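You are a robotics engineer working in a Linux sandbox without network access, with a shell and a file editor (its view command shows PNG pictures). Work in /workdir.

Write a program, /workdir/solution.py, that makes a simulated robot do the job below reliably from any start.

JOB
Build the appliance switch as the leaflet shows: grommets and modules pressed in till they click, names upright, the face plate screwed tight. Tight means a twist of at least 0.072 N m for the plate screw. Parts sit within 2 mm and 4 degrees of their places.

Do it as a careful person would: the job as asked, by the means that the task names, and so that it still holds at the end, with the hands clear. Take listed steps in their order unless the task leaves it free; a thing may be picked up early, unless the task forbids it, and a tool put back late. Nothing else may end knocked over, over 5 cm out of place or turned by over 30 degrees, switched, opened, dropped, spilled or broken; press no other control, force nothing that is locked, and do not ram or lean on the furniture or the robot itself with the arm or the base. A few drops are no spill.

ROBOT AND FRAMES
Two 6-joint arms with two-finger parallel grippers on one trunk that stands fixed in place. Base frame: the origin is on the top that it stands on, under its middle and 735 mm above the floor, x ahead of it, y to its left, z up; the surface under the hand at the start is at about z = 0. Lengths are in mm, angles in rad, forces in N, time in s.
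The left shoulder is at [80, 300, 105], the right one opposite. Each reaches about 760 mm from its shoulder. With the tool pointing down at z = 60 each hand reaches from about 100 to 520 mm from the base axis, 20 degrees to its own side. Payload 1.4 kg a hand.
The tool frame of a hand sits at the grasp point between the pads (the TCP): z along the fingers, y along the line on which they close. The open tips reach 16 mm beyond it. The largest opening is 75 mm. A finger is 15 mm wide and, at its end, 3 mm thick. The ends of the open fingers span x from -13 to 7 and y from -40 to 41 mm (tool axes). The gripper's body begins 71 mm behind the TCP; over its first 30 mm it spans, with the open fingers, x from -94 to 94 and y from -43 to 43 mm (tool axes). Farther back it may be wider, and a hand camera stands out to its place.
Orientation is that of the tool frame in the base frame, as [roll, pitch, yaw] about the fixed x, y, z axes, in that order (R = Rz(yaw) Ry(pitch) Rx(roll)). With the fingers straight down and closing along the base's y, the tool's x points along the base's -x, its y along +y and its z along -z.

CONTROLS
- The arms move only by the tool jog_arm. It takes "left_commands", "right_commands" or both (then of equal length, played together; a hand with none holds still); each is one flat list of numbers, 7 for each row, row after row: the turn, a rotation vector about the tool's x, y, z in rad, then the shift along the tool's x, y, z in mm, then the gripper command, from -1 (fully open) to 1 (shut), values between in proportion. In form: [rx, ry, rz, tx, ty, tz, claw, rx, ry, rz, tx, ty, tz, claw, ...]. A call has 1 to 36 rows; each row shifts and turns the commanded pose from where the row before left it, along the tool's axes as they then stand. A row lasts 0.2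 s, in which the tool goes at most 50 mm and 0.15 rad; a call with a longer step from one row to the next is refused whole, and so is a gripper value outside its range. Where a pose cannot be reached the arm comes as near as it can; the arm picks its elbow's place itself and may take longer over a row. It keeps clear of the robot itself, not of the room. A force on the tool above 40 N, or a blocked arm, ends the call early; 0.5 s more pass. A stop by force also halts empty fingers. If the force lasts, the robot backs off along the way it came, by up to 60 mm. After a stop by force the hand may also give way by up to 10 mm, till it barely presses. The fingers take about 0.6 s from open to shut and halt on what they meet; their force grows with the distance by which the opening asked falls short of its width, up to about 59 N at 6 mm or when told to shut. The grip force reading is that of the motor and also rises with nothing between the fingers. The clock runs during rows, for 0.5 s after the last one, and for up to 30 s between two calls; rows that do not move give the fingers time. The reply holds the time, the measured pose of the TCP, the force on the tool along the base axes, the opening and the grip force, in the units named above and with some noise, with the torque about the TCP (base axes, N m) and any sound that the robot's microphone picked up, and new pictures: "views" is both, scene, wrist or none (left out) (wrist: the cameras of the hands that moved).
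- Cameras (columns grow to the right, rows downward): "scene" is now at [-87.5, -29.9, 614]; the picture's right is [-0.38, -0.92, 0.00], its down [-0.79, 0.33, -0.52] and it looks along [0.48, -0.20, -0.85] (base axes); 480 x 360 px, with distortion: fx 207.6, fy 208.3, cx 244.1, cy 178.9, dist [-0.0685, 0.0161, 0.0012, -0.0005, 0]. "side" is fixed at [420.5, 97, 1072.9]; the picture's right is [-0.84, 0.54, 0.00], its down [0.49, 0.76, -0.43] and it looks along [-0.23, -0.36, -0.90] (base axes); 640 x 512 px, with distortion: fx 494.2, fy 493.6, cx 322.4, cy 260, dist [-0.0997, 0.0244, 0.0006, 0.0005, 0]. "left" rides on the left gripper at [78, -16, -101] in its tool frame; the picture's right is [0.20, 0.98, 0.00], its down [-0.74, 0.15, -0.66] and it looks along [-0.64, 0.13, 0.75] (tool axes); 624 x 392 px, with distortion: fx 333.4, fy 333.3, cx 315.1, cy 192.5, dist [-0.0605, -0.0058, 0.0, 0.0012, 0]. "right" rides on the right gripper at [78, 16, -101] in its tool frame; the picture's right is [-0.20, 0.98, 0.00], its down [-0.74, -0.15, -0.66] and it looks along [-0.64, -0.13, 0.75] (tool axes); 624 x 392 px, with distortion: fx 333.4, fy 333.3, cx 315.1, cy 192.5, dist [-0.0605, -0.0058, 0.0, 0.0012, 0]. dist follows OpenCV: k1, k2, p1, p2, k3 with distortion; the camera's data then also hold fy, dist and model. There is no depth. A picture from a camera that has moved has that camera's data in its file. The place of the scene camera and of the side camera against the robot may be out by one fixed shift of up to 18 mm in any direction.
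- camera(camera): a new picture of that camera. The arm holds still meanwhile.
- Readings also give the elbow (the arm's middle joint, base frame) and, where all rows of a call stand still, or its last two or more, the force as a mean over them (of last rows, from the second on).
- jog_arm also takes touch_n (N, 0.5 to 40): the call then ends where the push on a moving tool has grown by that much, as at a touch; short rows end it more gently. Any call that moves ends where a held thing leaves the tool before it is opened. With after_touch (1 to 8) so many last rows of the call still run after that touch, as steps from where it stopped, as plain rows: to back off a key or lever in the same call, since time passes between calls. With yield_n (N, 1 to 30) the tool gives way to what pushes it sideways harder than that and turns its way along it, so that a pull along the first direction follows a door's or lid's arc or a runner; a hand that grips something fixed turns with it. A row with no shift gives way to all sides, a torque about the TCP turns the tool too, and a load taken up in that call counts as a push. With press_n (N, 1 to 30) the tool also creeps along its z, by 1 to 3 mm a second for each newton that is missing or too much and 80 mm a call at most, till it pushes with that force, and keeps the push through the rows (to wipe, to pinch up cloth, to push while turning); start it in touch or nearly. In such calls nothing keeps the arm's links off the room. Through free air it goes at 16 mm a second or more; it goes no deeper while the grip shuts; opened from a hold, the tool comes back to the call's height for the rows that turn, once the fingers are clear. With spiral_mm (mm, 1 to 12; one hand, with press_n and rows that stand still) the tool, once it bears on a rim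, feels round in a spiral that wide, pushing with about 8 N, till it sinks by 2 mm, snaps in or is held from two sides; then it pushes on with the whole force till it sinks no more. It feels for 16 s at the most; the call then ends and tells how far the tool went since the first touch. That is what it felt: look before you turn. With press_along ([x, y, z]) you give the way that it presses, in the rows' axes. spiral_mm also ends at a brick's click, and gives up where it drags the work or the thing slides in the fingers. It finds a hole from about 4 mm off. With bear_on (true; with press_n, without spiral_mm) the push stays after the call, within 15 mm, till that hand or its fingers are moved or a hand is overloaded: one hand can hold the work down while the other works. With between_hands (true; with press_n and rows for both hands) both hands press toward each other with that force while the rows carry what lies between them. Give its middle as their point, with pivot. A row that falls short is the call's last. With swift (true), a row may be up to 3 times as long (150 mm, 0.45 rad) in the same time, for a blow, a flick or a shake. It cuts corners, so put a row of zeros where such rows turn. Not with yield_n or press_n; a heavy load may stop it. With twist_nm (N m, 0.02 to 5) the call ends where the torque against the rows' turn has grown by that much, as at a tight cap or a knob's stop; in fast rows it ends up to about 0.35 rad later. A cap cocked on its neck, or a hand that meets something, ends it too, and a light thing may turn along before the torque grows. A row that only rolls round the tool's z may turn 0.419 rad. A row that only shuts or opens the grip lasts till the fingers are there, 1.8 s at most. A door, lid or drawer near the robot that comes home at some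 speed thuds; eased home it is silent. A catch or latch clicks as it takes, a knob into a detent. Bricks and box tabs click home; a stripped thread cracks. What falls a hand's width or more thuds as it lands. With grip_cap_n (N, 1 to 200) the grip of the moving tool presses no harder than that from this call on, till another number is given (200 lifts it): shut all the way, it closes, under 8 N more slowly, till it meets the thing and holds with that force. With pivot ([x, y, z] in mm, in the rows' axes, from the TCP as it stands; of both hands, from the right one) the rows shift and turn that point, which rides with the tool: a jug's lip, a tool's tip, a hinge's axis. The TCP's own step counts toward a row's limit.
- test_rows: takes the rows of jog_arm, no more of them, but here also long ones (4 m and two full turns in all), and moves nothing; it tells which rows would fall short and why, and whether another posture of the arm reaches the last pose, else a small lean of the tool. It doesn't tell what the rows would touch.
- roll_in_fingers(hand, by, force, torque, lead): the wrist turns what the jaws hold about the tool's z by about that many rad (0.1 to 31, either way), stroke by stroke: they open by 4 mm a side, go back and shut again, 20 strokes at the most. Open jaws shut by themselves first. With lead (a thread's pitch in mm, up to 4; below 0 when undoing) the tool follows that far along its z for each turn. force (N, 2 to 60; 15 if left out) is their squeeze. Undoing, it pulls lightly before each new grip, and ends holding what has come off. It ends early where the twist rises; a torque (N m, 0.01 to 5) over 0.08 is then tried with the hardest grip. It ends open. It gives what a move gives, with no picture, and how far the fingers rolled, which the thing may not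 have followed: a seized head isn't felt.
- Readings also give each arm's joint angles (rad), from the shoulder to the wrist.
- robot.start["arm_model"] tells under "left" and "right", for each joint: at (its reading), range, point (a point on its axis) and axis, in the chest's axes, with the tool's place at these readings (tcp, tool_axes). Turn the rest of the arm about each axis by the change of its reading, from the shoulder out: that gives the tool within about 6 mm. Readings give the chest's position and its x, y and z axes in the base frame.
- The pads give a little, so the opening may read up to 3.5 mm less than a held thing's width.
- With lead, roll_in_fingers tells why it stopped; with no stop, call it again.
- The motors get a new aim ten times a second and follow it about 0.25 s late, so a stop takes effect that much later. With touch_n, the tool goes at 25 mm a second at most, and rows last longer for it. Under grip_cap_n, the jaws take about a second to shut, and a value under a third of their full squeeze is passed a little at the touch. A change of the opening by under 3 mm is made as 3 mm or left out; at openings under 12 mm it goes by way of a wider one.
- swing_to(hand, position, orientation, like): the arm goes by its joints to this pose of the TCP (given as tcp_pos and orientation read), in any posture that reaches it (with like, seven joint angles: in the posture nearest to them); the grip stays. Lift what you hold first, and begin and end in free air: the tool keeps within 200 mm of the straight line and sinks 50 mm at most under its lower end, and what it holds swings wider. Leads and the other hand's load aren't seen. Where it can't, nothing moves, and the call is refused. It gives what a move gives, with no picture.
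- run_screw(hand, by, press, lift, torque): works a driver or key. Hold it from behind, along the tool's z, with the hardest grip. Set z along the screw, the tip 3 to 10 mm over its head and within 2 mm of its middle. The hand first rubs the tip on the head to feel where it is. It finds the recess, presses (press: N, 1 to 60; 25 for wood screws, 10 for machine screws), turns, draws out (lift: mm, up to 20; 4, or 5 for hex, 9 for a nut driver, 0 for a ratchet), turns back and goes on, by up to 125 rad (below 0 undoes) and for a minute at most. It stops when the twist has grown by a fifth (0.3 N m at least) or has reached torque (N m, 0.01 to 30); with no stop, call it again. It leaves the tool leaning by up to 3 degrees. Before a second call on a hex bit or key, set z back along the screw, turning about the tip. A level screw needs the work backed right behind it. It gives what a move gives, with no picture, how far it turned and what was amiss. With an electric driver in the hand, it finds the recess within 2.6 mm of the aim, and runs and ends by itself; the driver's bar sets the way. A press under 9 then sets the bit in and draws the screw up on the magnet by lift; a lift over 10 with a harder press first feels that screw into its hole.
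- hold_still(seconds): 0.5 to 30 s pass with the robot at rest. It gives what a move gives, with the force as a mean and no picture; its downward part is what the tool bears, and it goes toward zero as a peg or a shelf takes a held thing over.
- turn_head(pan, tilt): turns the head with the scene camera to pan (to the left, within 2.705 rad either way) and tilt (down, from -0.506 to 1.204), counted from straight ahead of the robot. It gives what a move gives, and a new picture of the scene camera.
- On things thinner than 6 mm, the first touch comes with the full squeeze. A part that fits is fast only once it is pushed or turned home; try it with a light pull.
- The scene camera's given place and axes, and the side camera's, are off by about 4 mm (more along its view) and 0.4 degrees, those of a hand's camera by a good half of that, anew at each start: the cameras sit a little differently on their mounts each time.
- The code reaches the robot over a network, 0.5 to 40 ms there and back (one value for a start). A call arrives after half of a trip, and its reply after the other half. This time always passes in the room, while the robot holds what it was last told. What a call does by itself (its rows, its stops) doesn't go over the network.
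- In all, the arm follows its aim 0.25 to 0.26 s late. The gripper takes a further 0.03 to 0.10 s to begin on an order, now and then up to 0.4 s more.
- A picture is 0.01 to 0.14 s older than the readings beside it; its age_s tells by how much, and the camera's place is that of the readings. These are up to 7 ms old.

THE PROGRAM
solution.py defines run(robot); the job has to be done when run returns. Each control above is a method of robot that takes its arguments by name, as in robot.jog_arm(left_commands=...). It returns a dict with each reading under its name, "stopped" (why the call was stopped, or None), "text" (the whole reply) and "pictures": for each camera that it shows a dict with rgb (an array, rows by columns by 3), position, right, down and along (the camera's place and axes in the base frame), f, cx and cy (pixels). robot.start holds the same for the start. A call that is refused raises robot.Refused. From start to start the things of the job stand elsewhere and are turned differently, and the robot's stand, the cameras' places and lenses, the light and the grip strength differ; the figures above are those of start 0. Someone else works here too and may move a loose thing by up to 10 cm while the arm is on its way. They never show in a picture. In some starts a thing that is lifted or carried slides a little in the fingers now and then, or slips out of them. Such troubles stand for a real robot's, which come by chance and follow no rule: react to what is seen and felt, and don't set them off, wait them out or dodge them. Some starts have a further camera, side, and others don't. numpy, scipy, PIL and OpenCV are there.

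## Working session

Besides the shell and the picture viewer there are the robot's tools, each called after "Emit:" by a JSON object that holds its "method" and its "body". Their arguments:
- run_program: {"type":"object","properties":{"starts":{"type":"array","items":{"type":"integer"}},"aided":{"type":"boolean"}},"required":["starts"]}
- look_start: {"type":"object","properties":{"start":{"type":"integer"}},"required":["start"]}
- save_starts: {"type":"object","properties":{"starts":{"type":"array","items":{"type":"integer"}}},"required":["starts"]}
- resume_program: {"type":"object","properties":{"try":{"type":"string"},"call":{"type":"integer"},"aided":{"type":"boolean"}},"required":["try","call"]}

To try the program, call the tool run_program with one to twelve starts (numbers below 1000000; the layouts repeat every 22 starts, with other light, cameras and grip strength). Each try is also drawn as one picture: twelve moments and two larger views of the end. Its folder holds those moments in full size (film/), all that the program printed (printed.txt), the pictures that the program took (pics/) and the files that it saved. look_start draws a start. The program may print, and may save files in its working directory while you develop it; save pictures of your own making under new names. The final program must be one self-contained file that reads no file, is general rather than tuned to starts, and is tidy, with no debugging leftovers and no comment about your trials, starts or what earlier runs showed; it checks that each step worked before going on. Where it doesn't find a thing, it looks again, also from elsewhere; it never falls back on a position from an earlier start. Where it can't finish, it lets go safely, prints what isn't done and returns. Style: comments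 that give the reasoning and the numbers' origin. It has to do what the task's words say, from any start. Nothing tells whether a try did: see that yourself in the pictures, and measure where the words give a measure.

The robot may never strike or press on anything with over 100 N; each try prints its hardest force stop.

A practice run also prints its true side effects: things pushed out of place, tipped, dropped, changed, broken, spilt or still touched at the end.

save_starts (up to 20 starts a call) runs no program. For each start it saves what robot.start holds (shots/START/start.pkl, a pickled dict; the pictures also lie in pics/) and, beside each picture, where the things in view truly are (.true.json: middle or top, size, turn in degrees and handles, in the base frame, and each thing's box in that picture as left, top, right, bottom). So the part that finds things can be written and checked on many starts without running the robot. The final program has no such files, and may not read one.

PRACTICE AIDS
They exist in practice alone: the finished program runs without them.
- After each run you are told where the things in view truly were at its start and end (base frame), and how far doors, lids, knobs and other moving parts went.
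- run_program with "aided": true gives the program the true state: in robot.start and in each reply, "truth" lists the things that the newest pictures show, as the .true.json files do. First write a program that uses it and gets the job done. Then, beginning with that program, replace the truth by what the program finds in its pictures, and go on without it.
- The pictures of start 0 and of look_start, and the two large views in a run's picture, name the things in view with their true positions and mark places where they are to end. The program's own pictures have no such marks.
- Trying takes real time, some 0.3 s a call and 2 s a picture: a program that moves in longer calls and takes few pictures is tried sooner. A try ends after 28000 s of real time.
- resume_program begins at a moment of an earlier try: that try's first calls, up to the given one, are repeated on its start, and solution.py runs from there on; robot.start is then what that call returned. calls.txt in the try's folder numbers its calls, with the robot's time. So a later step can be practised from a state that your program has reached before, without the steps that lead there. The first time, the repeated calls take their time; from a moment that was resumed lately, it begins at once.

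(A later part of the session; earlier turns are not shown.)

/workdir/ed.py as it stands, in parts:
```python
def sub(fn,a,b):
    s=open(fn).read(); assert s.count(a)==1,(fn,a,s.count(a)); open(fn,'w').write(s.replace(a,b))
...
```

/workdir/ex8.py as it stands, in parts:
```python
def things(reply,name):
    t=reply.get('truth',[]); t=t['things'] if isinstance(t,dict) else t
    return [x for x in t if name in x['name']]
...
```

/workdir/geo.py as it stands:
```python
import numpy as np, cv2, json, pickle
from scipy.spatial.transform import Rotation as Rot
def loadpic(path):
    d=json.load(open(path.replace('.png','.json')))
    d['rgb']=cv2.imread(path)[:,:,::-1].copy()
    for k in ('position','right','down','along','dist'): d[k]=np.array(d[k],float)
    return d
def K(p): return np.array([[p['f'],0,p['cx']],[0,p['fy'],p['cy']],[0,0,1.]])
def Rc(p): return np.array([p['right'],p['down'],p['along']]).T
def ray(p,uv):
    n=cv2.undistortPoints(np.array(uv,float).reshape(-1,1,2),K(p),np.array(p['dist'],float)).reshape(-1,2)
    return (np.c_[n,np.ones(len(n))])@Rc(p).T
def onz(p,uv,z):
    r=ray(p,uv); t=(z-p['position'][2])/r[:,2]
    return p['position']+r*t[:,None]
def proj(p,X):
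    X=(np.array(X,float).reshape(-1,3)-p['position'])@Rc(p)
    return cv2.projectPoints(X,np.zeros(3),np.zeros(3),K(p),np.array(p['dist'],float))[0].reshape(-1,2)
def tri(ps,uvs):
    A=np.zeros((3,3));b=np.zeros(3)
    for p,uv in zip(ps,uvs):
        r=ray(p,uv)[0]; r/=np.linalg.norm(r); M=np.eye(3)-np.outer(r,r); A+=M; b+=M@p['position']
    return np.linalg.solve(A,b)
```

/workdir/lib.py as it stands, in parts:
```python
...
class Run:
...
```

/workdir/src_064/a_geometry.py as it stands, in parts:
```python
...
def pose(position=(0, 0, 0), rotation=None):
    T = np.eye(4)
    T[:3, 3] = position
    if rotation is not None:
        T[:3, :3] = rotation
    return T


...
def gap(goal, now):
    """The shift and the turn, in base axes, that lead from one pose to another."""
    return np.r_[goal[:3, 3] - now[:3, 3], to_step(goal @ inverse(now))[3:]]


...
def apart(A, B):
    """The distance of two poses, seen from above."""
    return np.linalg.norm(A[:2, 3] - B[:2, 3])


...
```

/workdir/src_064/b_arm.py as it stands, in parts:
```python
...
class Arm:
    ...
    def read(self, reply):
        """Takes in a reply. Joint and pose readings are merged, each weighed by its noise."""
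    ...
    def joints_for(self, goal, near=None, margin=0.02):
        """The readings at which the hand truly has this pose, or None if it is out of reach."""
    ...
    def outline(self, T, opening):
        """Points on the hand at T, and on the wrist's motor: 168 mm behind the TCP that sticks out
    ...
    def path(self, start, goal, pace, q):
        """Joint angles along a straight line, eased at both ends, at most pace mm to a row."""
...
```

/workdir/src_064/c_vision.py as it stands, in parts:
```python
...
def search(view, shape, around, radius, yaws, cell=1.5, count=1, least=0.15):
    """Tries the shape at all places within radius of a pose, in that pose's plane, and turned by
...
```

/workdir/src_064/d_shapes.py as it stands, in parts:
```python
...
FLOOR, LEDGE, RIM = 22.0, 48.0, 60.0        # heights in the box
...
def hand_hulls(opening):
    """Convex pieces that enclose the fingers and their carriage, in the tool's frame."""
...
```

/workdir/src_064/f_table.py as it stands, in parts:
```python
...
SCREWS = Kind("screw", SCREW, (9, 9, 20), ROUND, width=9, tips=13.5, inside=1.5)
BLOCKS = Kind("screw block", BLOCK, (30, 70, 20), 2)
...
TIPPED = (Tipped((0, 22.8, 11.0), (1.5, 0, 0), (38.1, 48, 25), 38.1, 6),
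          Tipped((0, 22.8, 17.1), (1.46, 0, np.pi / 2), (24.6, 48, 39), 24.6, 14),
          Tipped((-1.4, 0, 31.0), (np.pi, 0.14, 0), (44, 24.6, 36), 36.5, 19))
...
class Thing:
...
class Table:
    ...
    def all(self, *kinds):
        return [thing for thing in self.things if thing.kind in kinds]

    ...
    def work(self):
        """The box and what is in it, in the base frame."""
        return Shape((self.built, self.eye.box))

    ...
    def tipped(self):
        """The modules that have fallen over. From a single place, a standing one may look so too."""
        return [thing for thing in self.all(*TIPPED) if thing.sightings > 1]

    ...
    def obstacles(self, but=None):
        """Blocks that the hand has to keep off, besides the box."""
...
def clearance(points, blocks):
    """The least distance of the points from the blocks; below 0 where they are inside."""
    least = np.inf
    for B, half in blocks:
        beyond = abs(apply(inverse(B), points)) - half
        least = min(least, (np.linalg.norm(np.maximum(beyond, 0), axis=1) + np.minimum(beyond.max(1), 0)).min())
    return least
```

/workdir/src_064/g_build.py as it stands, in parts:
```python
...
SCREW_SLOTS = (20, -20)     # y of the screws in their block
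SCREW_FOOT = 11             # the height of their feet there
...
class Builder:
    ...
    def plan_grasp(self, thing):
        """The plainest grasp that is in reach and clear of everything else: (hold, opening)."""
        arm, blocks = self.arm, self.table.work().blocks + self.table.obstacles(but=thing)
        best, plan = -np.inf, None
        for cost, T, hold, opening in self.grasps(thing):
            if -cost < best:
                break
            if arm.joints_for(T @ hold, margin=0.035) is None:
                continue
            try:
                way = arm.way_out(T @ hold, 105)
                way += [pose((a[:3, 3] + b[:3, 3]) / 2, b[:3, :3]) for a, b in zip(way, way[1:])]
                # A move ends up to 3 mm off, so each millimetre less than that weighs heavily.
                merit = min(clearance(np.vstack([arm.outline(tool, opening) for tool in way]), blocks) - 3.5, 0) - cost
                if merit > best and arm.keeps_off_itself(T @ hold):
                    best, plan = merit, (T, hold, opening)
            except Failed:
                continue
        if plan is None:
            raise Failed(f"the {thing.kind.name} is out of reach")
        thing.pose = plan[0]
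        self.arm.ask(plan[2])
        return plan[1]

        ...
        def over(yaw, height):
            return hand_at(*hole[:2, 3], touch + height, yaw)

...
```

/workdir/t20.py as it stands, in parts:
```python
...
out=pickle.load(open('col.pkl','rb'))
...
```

```bash
cd /workdir && python - <<'E'
import re,ast
fp=[];tp=[]
for l in open('o1.txt'):
    m=re.search(r'\] (\[\(.*\)\])',l)
    if not m: continue
    for k,ma,dd,tilt in ast.literal_eval(m.group(1)):
        if k>0: (tp if dd<8 and tilt>30 else fp).append((ma,k,dd,tilt,l.split()[0][-3:],l.split()[1]))
print(len(tp),sorted(x[0] for x in tp)); print(sorted(fp))
E
for s in 143 149 150; do grep -h 'scan\|seek' runs/064_start$s/notes.txt | cut -c1-210 | awk '{k=$0; sub(/^\[[^]]*\]/,"",k); if(k!=p)print; p=k}' | grep -v 'scan [0-9] \[\] of' | head -60; done
```

```text
55 [0.77, 0.77, 0.78, 0.79, 0.8, 0.81, 0.81, 0.82, 0.82, 0.82, 0.82, 0.82, 0.83, 0.84, 0.84, 0.85, 0.86, 0.86, 0.87, 0.88, 0.88, 0.88, 0.88, 0.88, 0.89, 0.89, 0.9, 0.9, 0.91, 0.91, 0.91, 0.91, 0.92, 0.92, 0.93, 0.93, 0.94, 0.94, 0.95, 0.96, 0.96, 0.96, 0.96, 0.97, 0.97, 0.97, 0.98, 0.98, 1.0, 1.0, 1.0, 1.0, 1.0, 1.0, 1.0]
[(0.77, 2, 18, 0, '148', '47'), (0.79, 2, 14, 0, '140', '23'), (0.81, 1, 10, 86, '144', '109'), (0.83, 2, 17, 0, '148', '23'), (0.84, 2, 9, 86, '144', '106')]
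[36 v15 80s]   seek 0 [ 184.2 -468.8    1.3] 11 []
[54 v20 102s]    scan 4 [(0, array([ 134., -583.,    0.]), 0.79)] of 8
[56 v21 107s]    scan 7 [(0, array([ 134., -583.,    0.]), 0.82)] of 8
[56 v21 107s]   seek 1 [ 133.7 -583.2    0.1] -74 [('boiling', [140.0, -578.0, 12.0], -163.0, 86)]
[91 v32 185s]   seek 0 [  65.5 -490.     1.7] 47 []
[113 v36 209s]   seek 0 [ 256.2 -580.1    1.8] 4 []
[131 v41 232s]    scan 3 [(0, array([ 269., -412.,    0.]), 0.9)] of 8
[133 v42 237s]    scan 5 [(0, array([ 268., -413.,    2.]), 0.9)] of 8
[135 v43 243s]    scan 6 [(0, array([ 270., -414.,    1.]), 0.9)] of 8
[137 v44 250s]    scan 6 [(0, array([ 269., -414.,    0.]), 0.9)] of 8
[145 v48 268s]    scan 7 [(0, array([ 269., -414.,    0.]), 0.9)] of 8
[145 v48 268s]   seek 1 [ 269.  -414.3    0.4] -172 [('wine', [268.0, -419.0, 13.0], -90.0, 83)]
[158 v51 280s]    scan 7 [(0, array([ 268., -414.,    1.]), 0.89)] of 8
[168 v56 304s]    scan 7 [(0, array([ 268., -414.,    1.]), 0.97)] of 8
[168 v56 304s]   seek 1 [ 267.7 -413.6    1. ] -172 [('wine', [268.0, -419.0, 13.0], -90.0, 83)]
[205 v67 373s]   seek 0 [ 313.5 -484.     1.4] -166 []
[223 v71 393s]   seek 0 [  64.9 -607.9    1.4] -86 []
[244 v78 428s]    scan 6 [(0, array([ 177., -432.,   -1.]), 0.96)] of 8
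[248 v80 436s]    scan 7 [(0, array([ 177., -432.,   -1.]), 0.96)] of 8
[248 v80 436s]   seek 1 [ 176.9 -431.7   -1. ] 48 [('wine', [170.0, -426.0, 12.0], 139.0, 86)]
[277 v85 473s]    scan 1 [(0, array([  83., -603.,    2.]), 0.96)] of 8
[279 v86 477s]    scan 2 [(0, array([  83., -603.,    2.]), 0.96)] of 8
[281 v87 484s]    scan 3 [(0, array([  85., -606.,    1.]), 0.96)] of 8
[283 v88 489s]    scan 5 [(0, array([  85., -606.,    1.]), 0.96)] of 8
[285 v89 492s]    scan 6 [(0, array([  85., -606.,    1.]), 0.96)] of 8
[289 v91 502s]    scan 7 [(0, array([  85., -606.,    1.]), 0.96)] of 8
[289 v91 502s]   seek 1 [  85.  -605.5    0.9] -86 [('wine', [92.0, -602.0, 12.0], 4.0, 86)]
[322 v102 570s]   seek 0 [  71.5 -606.4    0.9] -85 []
[341 v106 596s]   seek 0 [ 335.8 -575.9    0.3] -11 []
[360 v112 624s]    scan 2 [(0, array([ 184., -396.,   -0.]), 0.81)] of 8
[362 v113 630s]    scan 4 [(0, array([ 184., -396.,   -0.]), 0.81)] of 8
[364 v114 637s]    scan 5 [(0, array([ 184., -396.,   -0.]), 0.81)] of 8
[372 v118 654s]    scan 7 [(0, array([ 184., -396.,   -0.]), 0.81)] of 8
[374 v119 661s]    scan 7 [(0, array([ 186., -397.,   -2.]), 0.81)] of 8
[374 v119 661s]   seek 1 [ 186.2 -397.2   -1.6] -15 [('freezer', [185.0, -388.0, 12.0], 75.0, 86)]
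[410 v128 717s]   seek 0 [ 141.6 -560.     1.7] 103 []
[35 v15 75s]   seek 0 [ 172.5 -375.8    0.1] -10 []
[54 v20 96s]    scan 4 [(0, array([ 233., -473.,    0.]), 0.91)] of 8
[56 v21 101s]    scan 5 [(0, array([ 232., -474.,    0.]), 0.91)] of 8
[60 v23 114s]    scan 6 [(0, array([ 231., -475.,   -0.]), 0.91)] of 8
[62 v24 118s]    scan 7 [(0, array([ 231., -474.,    0.]), 0.91)] of 8
[62 v24 118s]   seek 1 [ 231.2 -474.3    0.4] -56 [('boiling', [248.0, -462.0, 12.0], -146.0, 86)]
[86 v30 162s]    scan 2 [(0, array([  29., -541.,    3.]), 0.92)] of 8
[90 v32 173s]    scan 5 [(0, array([  30., -540.,    3.]), 0.94)] of 8
[92 v33 179s]    scan 6 [(0, array([  30., -540.,    3.]), 0.94)] of 8
[94 v34 182s]    scan 7 [(0, array([  30., -540.,    3.]), 0.94)] of 8
[94 v34 182s]   seek 1 [  30.2 -540.5    3.1] -89 [('boiling', [47.0, -530.0, 12.0], 0.0, 86)]
[122 v43 243s]   seek 0 [  67.8 -539.5    2.6] -85 []
[141 v47 267s]   seek 0 [ 177.  -564.7    2.6] -2 []
[162 v54 301s]    scan 7 [(0, array([ 254., -440.,    1.]), 0.88)] of 8
[162 v54 301s]   seek 1 [ 254.4 -439.8    0.7] 59 [('hob', [258.0, -429.0, 13.0], -90.0, 91)]
[186 v60 338s]    scan 4 [(0, array([ 215., -566.,    2.]), 0.96)] of 8
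[188 v61 343s]    scan 6 [(0, array([ 214., -566.,    2.]), 0.96)] of 8
[190 v62 349s]    scan 6 [(0, array([ 217., -566.,    1.]), 0.96)] of 8
[192 v63 355s]    scan 7 [(0, array([ 217., -566.,    1.]), 0.96)] of 8
[192 v63 355s]   seek 1 [ 217.  -566.2    0.6] -60 [('hob', [231.0, -553.0, 12.0], 30.0, 86)]
[219 v71 409s]   seek 0 [ 232.7 -557.7    2.2] 116 []
[237 v75 433s]   seek 0 [ 172.5 -438.4    1.2] 12 []
[258 v81 460s]    scan 6 [(0, array([ 284., -520.,    0.]), 0.91)] of 8
[260 v82 466s]    scan 7 [(0, array([ 286., -518.,    0.]), 0.91)] of 8
[260 v82 466s]   seek 1 [ 286.4 -518.4    0.3] 60 [('wine', [287.0, -507.0, 12.0], 150.0, 86)]
[281 v87 502s]    scan 2 [(0, array([ 160., -554.,    2.]), 0.96)] of 8
[283 v88 506s]    scan 4 [(0, array([ 159., -555.,    2.]), 0.96)] of 8
[285 v89 513s]    scan 5 [(0, array([ 162., -555.,    1.]), 0.96)] of 8
[287 v90 518s]    scan 6 [(0, array([ 162., -555.,    1.]), 0.96)] of 8
[289 v91 521s]    scan 7 [(0, array([ 162., -555.,    1.]), 0.96)] of 8
[289 v91 521s]   seek 1 [ 162.  -554.5    0.9] -69 [('wine', [177.0, -542.0, 12.0], 20.0, 86)]
[318 v100 581s]   seek 0 [  76.1 -610.2    3.7] -87 []
[337 v104 606s]   seek 0 [ 402.1 -571.4    2.2] 35 []
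[358 v110 636s]    scan 3 [(0, array([ 216., -513.,   -0.]), 0.96)] of 8
[360 v111 640s]    scan 5 [(0, array([ 215., -514.,    0.]), 0.96)] of 8
[364 v113 653s]    scan 5 [(0, array([ 214., -514.,   -0.]), 0.96)] of 8
[366 v114 656s]    scan 5 [(0, array([ 213., -514.,    0.]), 0.96)] of 8
[372 v117 670s]    scan 7 [(0, array([ 214., -514.,    1.]), 0.96)] of 8
[372 v117 670s]   seek 1 [ 213.9 -513.9    0.8] 159 [('freezer', [223.0, -512.0, 12.0], 69.0, 86)]
[400 v125 721s]   seek 0 [ 208.9 -418.3   -0.1] 0 []
[36 v15 82s]   seek 0 [ 178.3 -354.5   -0.4] -13 []
[62 v21 112s]    scan 5 [(0, array([ 191., -324.,   -1.]), 0.91)] of 8
[66 v23 126s]    scan 6 [(0, array([ 191., -324.,   -1.]), 0.91)] of 8
[68 v24 130s]    scan 7 [(0, array([ 191., -324.,   -1.]), 0.91)] of 8
[76 v28 153s]    scan 7 [(0, array([ 188., -325.,   -1.]), 0.94)] of 8
[76 v28 153s]   seek 1 [ 188.1 -325.4   -0.8] -124 [('boiling', [176.0, -328.0, 12.0], 145.0, 86)]
[137 v33 187s]    scan 1 [(0, array([  73., -498.,    0.]), 0.98)] of 8
[139 v34 191s]    scan 1 [(0, array([  72., -498.,    0.]), 0.98)] of 8
[141 v35 198s]    scan 2 [(0, array([  73., -497.,    1.]), 0.98)] of 8
[143 v36 204s]    scan 5 [(0, array([  73., -497.,    1.]), 0.98)] of 8
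[145 v37 207s]    scan 7 [(0, array([  73., -497.,    1.]), 0.98)] of 8
[145 v37 207s]   seek 1 [  72.9 -497.     0.6] 139 [('boiling', [50.0, -499.0, 12.0], 49.0, 86)]
[175 v46 263s]   seek 0 [  64.7 -499.6    1.7] 91 []
[194 v50 285s]   seek 0 [ 198.4 -588.2    0.7] 37 []
[211 v55 304s]    scan 4 [(2, array([ 270., -571.,   -1.]), 0.91)] of 8
[213 v56 309s]    scan 6 [(2, array([ 265., -574.,   -0.]), 0.91)] of 8
[215 v57 315s]    scan 6 [(2, array([ 272., -570.,   -1.]), 0.91)] of 8
[217 v58 322s]    scan 6 [(2, array([ 265., -572.,   -0.]), 0.91)] of 8
[219 v59 326s]    scan 6 [(2, array([ 266., -573.,   -1.]), 0.94)] of 8
[221 v60 332s]    scan 6 [(2, array([ 265., -573.,   -1.]), 0.94)] of 8
[223 v61 337s]    scan 6 [(2, array([ 264., -573.,   -2.]), 0.94)] of 8
[225 v62 342s]    scan 6 [(2, array([ 265., -573.,   -0.]), 0.94)] of 8
[227 v63 349s]    scan 7 [(2, array([ 265., -573.,   -0.]), 0.94)] of 8
[227 v63 349s]   seek 3 [ 264.8 -572.8   -0.4] 28 [('hob', [245.0, -571.0, 16.0], 118.0, 171)]
[248 v68 385s]    scan 3 [(2, array([ 195., -537.,   -1.]), 0.96)] of 8
[250 v69 389s]    scan 4 [(2, array([ 194., -538.,   -1.]), 0.96)] of 8
[252 v70 396s]    scan 5 [(2, array([ 193., -531.,   -1.]), 0.96)] of 8
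[254 v71 401s]    scan 6 [(2, array([ 193., -531.,   -1.]), 0.96)] of 8
[256 v72 405s]    scan 7 [(2, array([ 193., -531.,   -1.]), 0.96)] of 8
[256 v72 405s]   seek 3 [ 192.6 -530.6   -1.1] -64 [('hob', [173.0, -532.0, 16.0], -154.0, 171)]
[263 v74 424s]    scan 7 [(2, array([ 192., -535.,    0.]), 0.88)] of 8
[265 v75 428s]    scan 7 [(2, array([ 192., -535.,   -2.]), 0.94)] of 8
[265 v75 428s]   seek 3 [ 192.4 -535.3   -1.8] 116 [('hob', [173.0, -532.0, 16.0], -154.0, 171)]
[288 v81 467s]    scan 1 [(0, array([ 132., -593.,    1.]), 0.87)] of 8
[290 v82 471s]    scan 2 [(0, array([ 131., -594.,   -1.]), 0.87)] of 8
[292 v83 478s]    scan 3 [(0, array([ 133., -593.,    1.]), 0.98)] of 8
[294 v84 483s]    scan 5 [(0, array([ 133., -593.,    1.]), 0.98)] of 8
[296 v85 486s]    scan 7 [(0, array([ 133., -593.,    1.]), 0.98)] of 8
[296 v85 486s]   seek 1 [ 132.6 -593.1    1. ] -35 [('hob', [116.0, -584.0, 12.0], -126.0, 86)]
[328 v94 546s]   seek 0 [ 178.2 -545.8    0.6] 120 []
[345 v98 570s]   seek 0 [ 309.9 -457.3   -1.5] 22 []
[366 v104 599s]    scan 4 [(0, array([ 181., -388.,   -2.]), 0.91)] of 8
[370 v106 613s]    scan 5 [(0, array([ 181., -388.,   -2.]), 0.91)] of 8
[372 v107 617s]    scan 6 [(0, array([ 181., -388.,   -2.]), 0.91)] of 8
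[378 v110 633s]    scan 7 [(0, array([ 181., -388.,   -2.]), 0.91)] of 8
[378 v110 633s]   seek 1 [ 181.  -387.6   -1.7] -4 [('wine', [161.0, -380.0, 12.0], -94.0, 86)]
[409 v115 668s]    scan 0 [(0, array([  81., -608.,    1.]), 1.0)] of 8
[411 v116 673s]    scan 1 [(0, array([  81., -608.,    1.]), 1.0)] of 8
[413 v117 679s]    scan 3 [(0, array([  82., -607.,    2.]), 1.0)] of 8
[415 v118 685s]    scan 5 [(0, array([  82., -607.,    2.]), 1.0)] of 8
[417 v119 688s]    scan 6 [(0, array([  82., -607.,    2.]), 1.0)] of 8
[425 v123 711s]    scan 7 [(0, array([  82., -607.,    2.]), 1.0)] of 8
[425 v123 711s]   seek 1 [  82.  -607.1    1.5] 95 [('wine', [54.0, -603.0, 12.0], 4.0, 86)]
[464 v136 796s]   seek 0 [  70.  -608.9    2.4] 95 []
[482 v140 817s]   seek 0 [ 422.3 -614.6   -0.2] -7 []
[541 v163 944s]   seek 0 [292.6 -52.4  -2.5] 179 [('freezer', [375.0, -414.0, 21.0], 95.0, 82)]
[578 v179 1038s]   !! seek no module is to be found
[602 v190 1102s]    scan 7 [(1, array([  74., -472.,   -1.]), 0.79)] of 8
[611 v194 1127s]   !! seek no module is to be found
```

```bash
cd /workdir && cat > t130.py <<'E'
from lib import *
import lib
from multiprocessing import Pool
old=hand_points
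@lru_cache
def new(opening):
    boxes=[list(itertools.product((-94, 105), (-58, 58), (-140, -71))),list(itertools.product((-80, -60), (-58, 58), (-71, -49)))]
    return np.vstack([np.linspace(a, b, 10) for hull in hand_hulls(opening)[1:] + boxes for a, b in itertools.combinations(hull, 2)])
def job(d):
    r=Run(d); out=[]
    class R:
        start=r.start
        def test_rows(**k): return {'text':''}
    b=Builder(R); S=pickle.loads(next(iter(pickle.load(open(r.d+'/states.pkl','rb')).values())))
    b.arm.__dict__.update(S['arm']); b.eye.__dict__.update(S['eye']); b.table.layout=S['layout']; b.arm.keeps_off_itself=lambda g:True
    K={k.name:k for k in vars(lib).values() if isinstance(k,Kind)}
    for k,dd in S['things']: t=Thing(K[k],np.eye(4)); t.__dict__.update(dd); b.table.things.append(t)
    n=0
    L=[t for t in b.table.things if t.kind.width]
    for bl in b.table.all(BLOCKS):
        L+=[Thing(SCREWS,bl.pose@pose((0,y,SCREW_FOOT))) for y in SCREW_SLOTS]
    for t in L:
        res=[]; p=t.pose
        for f in (old,new):
            lib.hand_points=f; t.pose=p; h=b.plan_grasp(t); res.append((t.pose@h,b.arm.claw))
        n+=1
        if not np.allclose(res[0][0],res[1][0]) or res[0][1]!=res[1][1]: out.append(f'{d} {t.kind.name} {p[:3,3]} {gap(res[0][0],res[1][0])} {res[0][0][:3,2]} {res[1][0][:3,2]}')
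    return n,out
if __name__=='__main__':
    D=sorted(glob.glob('runs/05[389]_start*')); D=[d for d in D if os.path.exists(d+'/states.pkl')][:24]
    with Pool(2) as p: R=p.map(job,D,1)
    print(sum(n for n,o in R)); print('\n'.join(sum((o for n,o in R),[])))
E
time timeout 550 python t130.py
```

```text
362
runs/053_start108 screw [ 494.41 -445.14   11.67] [ 0.62  2.29  0.   -0.   -0.   -0.52] [ 0.26 -0.15 -0.96] [ 0.3  -0.   -0.96]
runs/053_start108 screw [ 494.32 -485.14   11.67] [ 0.62  2.29  0.   -0.   -0.   -0.52] [ 0.26 -0.15 -0.96] [ 0.3  -0.   -0.96]
runs/053_start110 screw [ 479.62 -485.97   10.  ] [ 0.78  2.24  0.    0.    0.   -0.52] [ 0.24 -0.17 -0.96] [ 0.29 -0.02 -0.96]
runs/053_start132 screw [ 478.62 -484.93    9.5 ] [ 0.78  2.24  0.    0.    0.   -0.52] [ 0.24 -0.17 -0.96] [ 0.29 -0.02 -0.96]
runs/053_start136 screw [ 454.48 -496.75    9.46] [ 1.42 -0.49 -0.25  0.03  0.09  0.  ] [ 0.19 -0.06 -0.98] [ 0.28 -0.1  -0.96]
runs/053_start138 screw [ 469.34 -484.8    10.36] [ 1.46 -0.36 -0.25  0.02  0.1  -0.  ] [ 0.19 -0.05 -0.98] [ 0.29 -0.07 -0.96]
runs/058_start127 screw [ 503.86 -475.58   12.31] [ 1.38 -0.47  0.25  0.03  0.09  0.  ] [ 0.28 -0.1  -0.96] [ 0.37 -0.13 -0.92]
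runs/058_start130 screw [ 495.47 -445.39   11.25] [ 0.63  2.29  0.   -0.    0.   -0.52] [ 0.26 -0.15 -0.96] [ 0.3  -0.   -0.96]
runs/058_start130 screw [ 495.22 -485.38   11.25] [ 0.63  2.29  0.   -0.    0.   -0.52] [ 0.26 -0.15 -0.96] [ 0.3  -0.   -0.96]
runs/058_start131 screw [ 472.79 -488.04   10.38] [ 0.74  2.25  0.   -0.    0.   -0.52] [ 0.25 -0.16 -0.96] [ 0.3  -0.02 -0.96]
runs/058_start134 screw [ 470.3  -448.41    9.49] [ 1.34 -0.57  0.25  0.04  0.09  0.  ] [ 0.27 -0.12 -0.96] [ 0.36 -0.15 -0.92]
runs/058_start136 screw [ 454.9  -495.38    9.86] [ 1.42 -0.48 -0.25  0.03  0.09  0.  ] [ 0.19 -0.06 -0.98] [ 0.28 -0.09 -0.96]
runs/058_start138 screw [ 470.15 -486.96   11.06] [ 1.46 -0.37 -0.25  0.02  0.1   0.  ] [ 0.19 -0.05 -0.98] [ 0.29 -0.07 -0.96]
real	0m25.988s
user	0m50.484s
sys	0m0.163s
```

```bash
cd /workdir && cat ed.py && python - <<'E'
from ed import *
sub(G,'''            if arm.joints_for(T @ hold, margin=0.035) is None:
                continue
            try:
''','''            if arm.joints_for(T @ hold, margin=0.035) is None:
                continue
            # Where it leans over the box's rim, the hand is up to 9 mm bulkier than its outline.
            if apart(T, box) > 110 and clearance(arm.outline(T @ hold, opening), [(box, [70, 70, RIM])]) < 10:
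                continue
            try:
''')
sub(G,'''        arm, blocks = self.arm, self.table.work().blocks + self.table.obstacles(but=thing)
        best, plan''','''        arm, box, blocks = self.arm, self.eye.box, self.table.work().blocks + self.table.obstacles(but=thing)
        best, plan''')
sub(F,'''        """The modules that have fallen over. From a single place, a standing one may look so too."""
        return [thing for thing in self.all(*TIPPED) if thing.sightings > 1]''','''        """The modules that have fallen over. In a single view, a standing one may match up to 0.84."""
        return [thing for thing in self.all(*TIPPED) if thing.sightings > 1 or thing.match > 0.86]''')
E
cat > t131.py <<'E'
from lib import *
import lib
from multiprocessing import Pool
O={}
for f in sorted(glob.glob('src_061/*.py')): exec(open(f).read(),O)
def job(d):
    r=Run(d); out=[]; res=[]
    class R:
        start=r.start
    for M in (O,vars(lib)):
        b=M['Builder'](R); S=pickle.loads(next(iter(pickle.load(open(r.d+'/states.pkl','rb')).values())))
        b.arm.__dict__.update(S['arm']); b.eye.__dict__.update(S['eye']); b.table.layout=S.get('layout',b.eye.box); b.arm.keeps_off_itself=lambda g:True
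        K={k.name:k for k in M.values() if isinstance(k,M['Kind'])}
        for k,dd in S['things']: t=M['Thing'](K[k],np.eye(4)); t.__dict__.update(dd); b.table.things.append(t)
        L=[t for t in b.table.things if t.kind.width]
        for bl in b.table.all(M['BLOCKS']): L+=[M['Thing'](M['SCREWS'],bl.pose@pose((0,y,SCREW_FOOT))) for y in SCREW_SLOTS]
        o=[]
        for t in L:
            h=b.plan_grasp(t); o.append((t.kind.name,t.pose@h,b.arm.claw,clearance(b.arm.outline(t.pose@h,37.5*(1-b.arm.claw)),[(b.eye.box,[70,70,60])])))
        res.append(o)
    for a,c in zip(*res):
        if not np.allclose(a[1],c[1]) or a[2]!=c[2]: out.append(f'{d} {a[0]} {gap(a[1],c[1])} {a[3]} {c[3]}')
    return [x[3] for x in res[0]],out
if __name__=='__main__':
    D=sorted(glob.glob('runs/05[389]_start*')); D=[d for d in D if os.path.exists(d+'/states.pkl')][:36]
    with Pool(2) as p: R=p.map(job,D,1)
    c=sorted(sum((n for n,o in R),[])); print(len(c),np.round(c[:10],1)); print('\n'.join(sum((o for n,o in R),[])))
E
time timeout 550 python t131.py
```

```text
def sub(fn,a,b):
    s=open(fn).read(); assert s.count(a)==1,(fn,a,s.count(a)); open(fn,'w').write(s.replace(a,b))
def between(fn,a,b,new):
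    s=open(fn).read(); i=s.index(a); j=s.index(b,i) if b else len(s); open(fn,'w').write(s[:i]+new+s[j:])
A,B,C,D,E,F,G=('/workdir/src/'+n+'.py' for n in('a_geometry','b_arm','c_vision','d_shapes','e_eye','f_table','g_build'))
545 [ 9.9 10.1 10.8 11.1 14.9 15.3 16.8 17.  17.2 17.4]
runs/059_start140 screw [ 1.72  3.44  0.   -0.   -0.   -0.52] 9.874704282074006 60.21919006473763
real	0m36.486s
user	1m11.148s
sys	0m0.169s
```

```bash
cd /workdir && python - <<'E'
from ed import *
sub(G,"[(box, [70, 70, RIM])]) < 10:","[(box, [70, 70, RIM])]) < 9:")
E
python t131.py; rm -f resume.txt; cat src/*.py > solution.py; python -m pyflakes solution.py 2>/dev/null; python -c "
import solution,re
s=open('solution.py').read(); print(max(map(len,s.splitlines())),len(s.splitlines())); print([l for l in s.splitlines() if re.search(r'\b(trial|run [0-9]|start [0-9]|earlier run|debug|TODO|truth|open\()',l)])"; grep -n "print(" solution.py; rm -rf src_065; cp -r src src_065; cp solution.py final_065.py
```

```text
545 [ 9.9 10.1 10.8 11.1 14.9 15.3 16.8 17.  17.2 17.4]

119 1993
[]
1404:                print(f"{step.title}: {trouble}")
1465:                print(f"On the way up: {trouble}")
1889:                    print(f"{step.title}: in its place after three hard pushes, but no click was heard")
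1894:        print(f"{step.title}: it is not home yet")
1987:        print("The switch is built.")
1989:        print(f"Stopped: {trouble}. Not done: {', '.join(title for title, _ in jobs)}.")
1993:        print(f"The hand could not be withdrawn: {trouble}")
```

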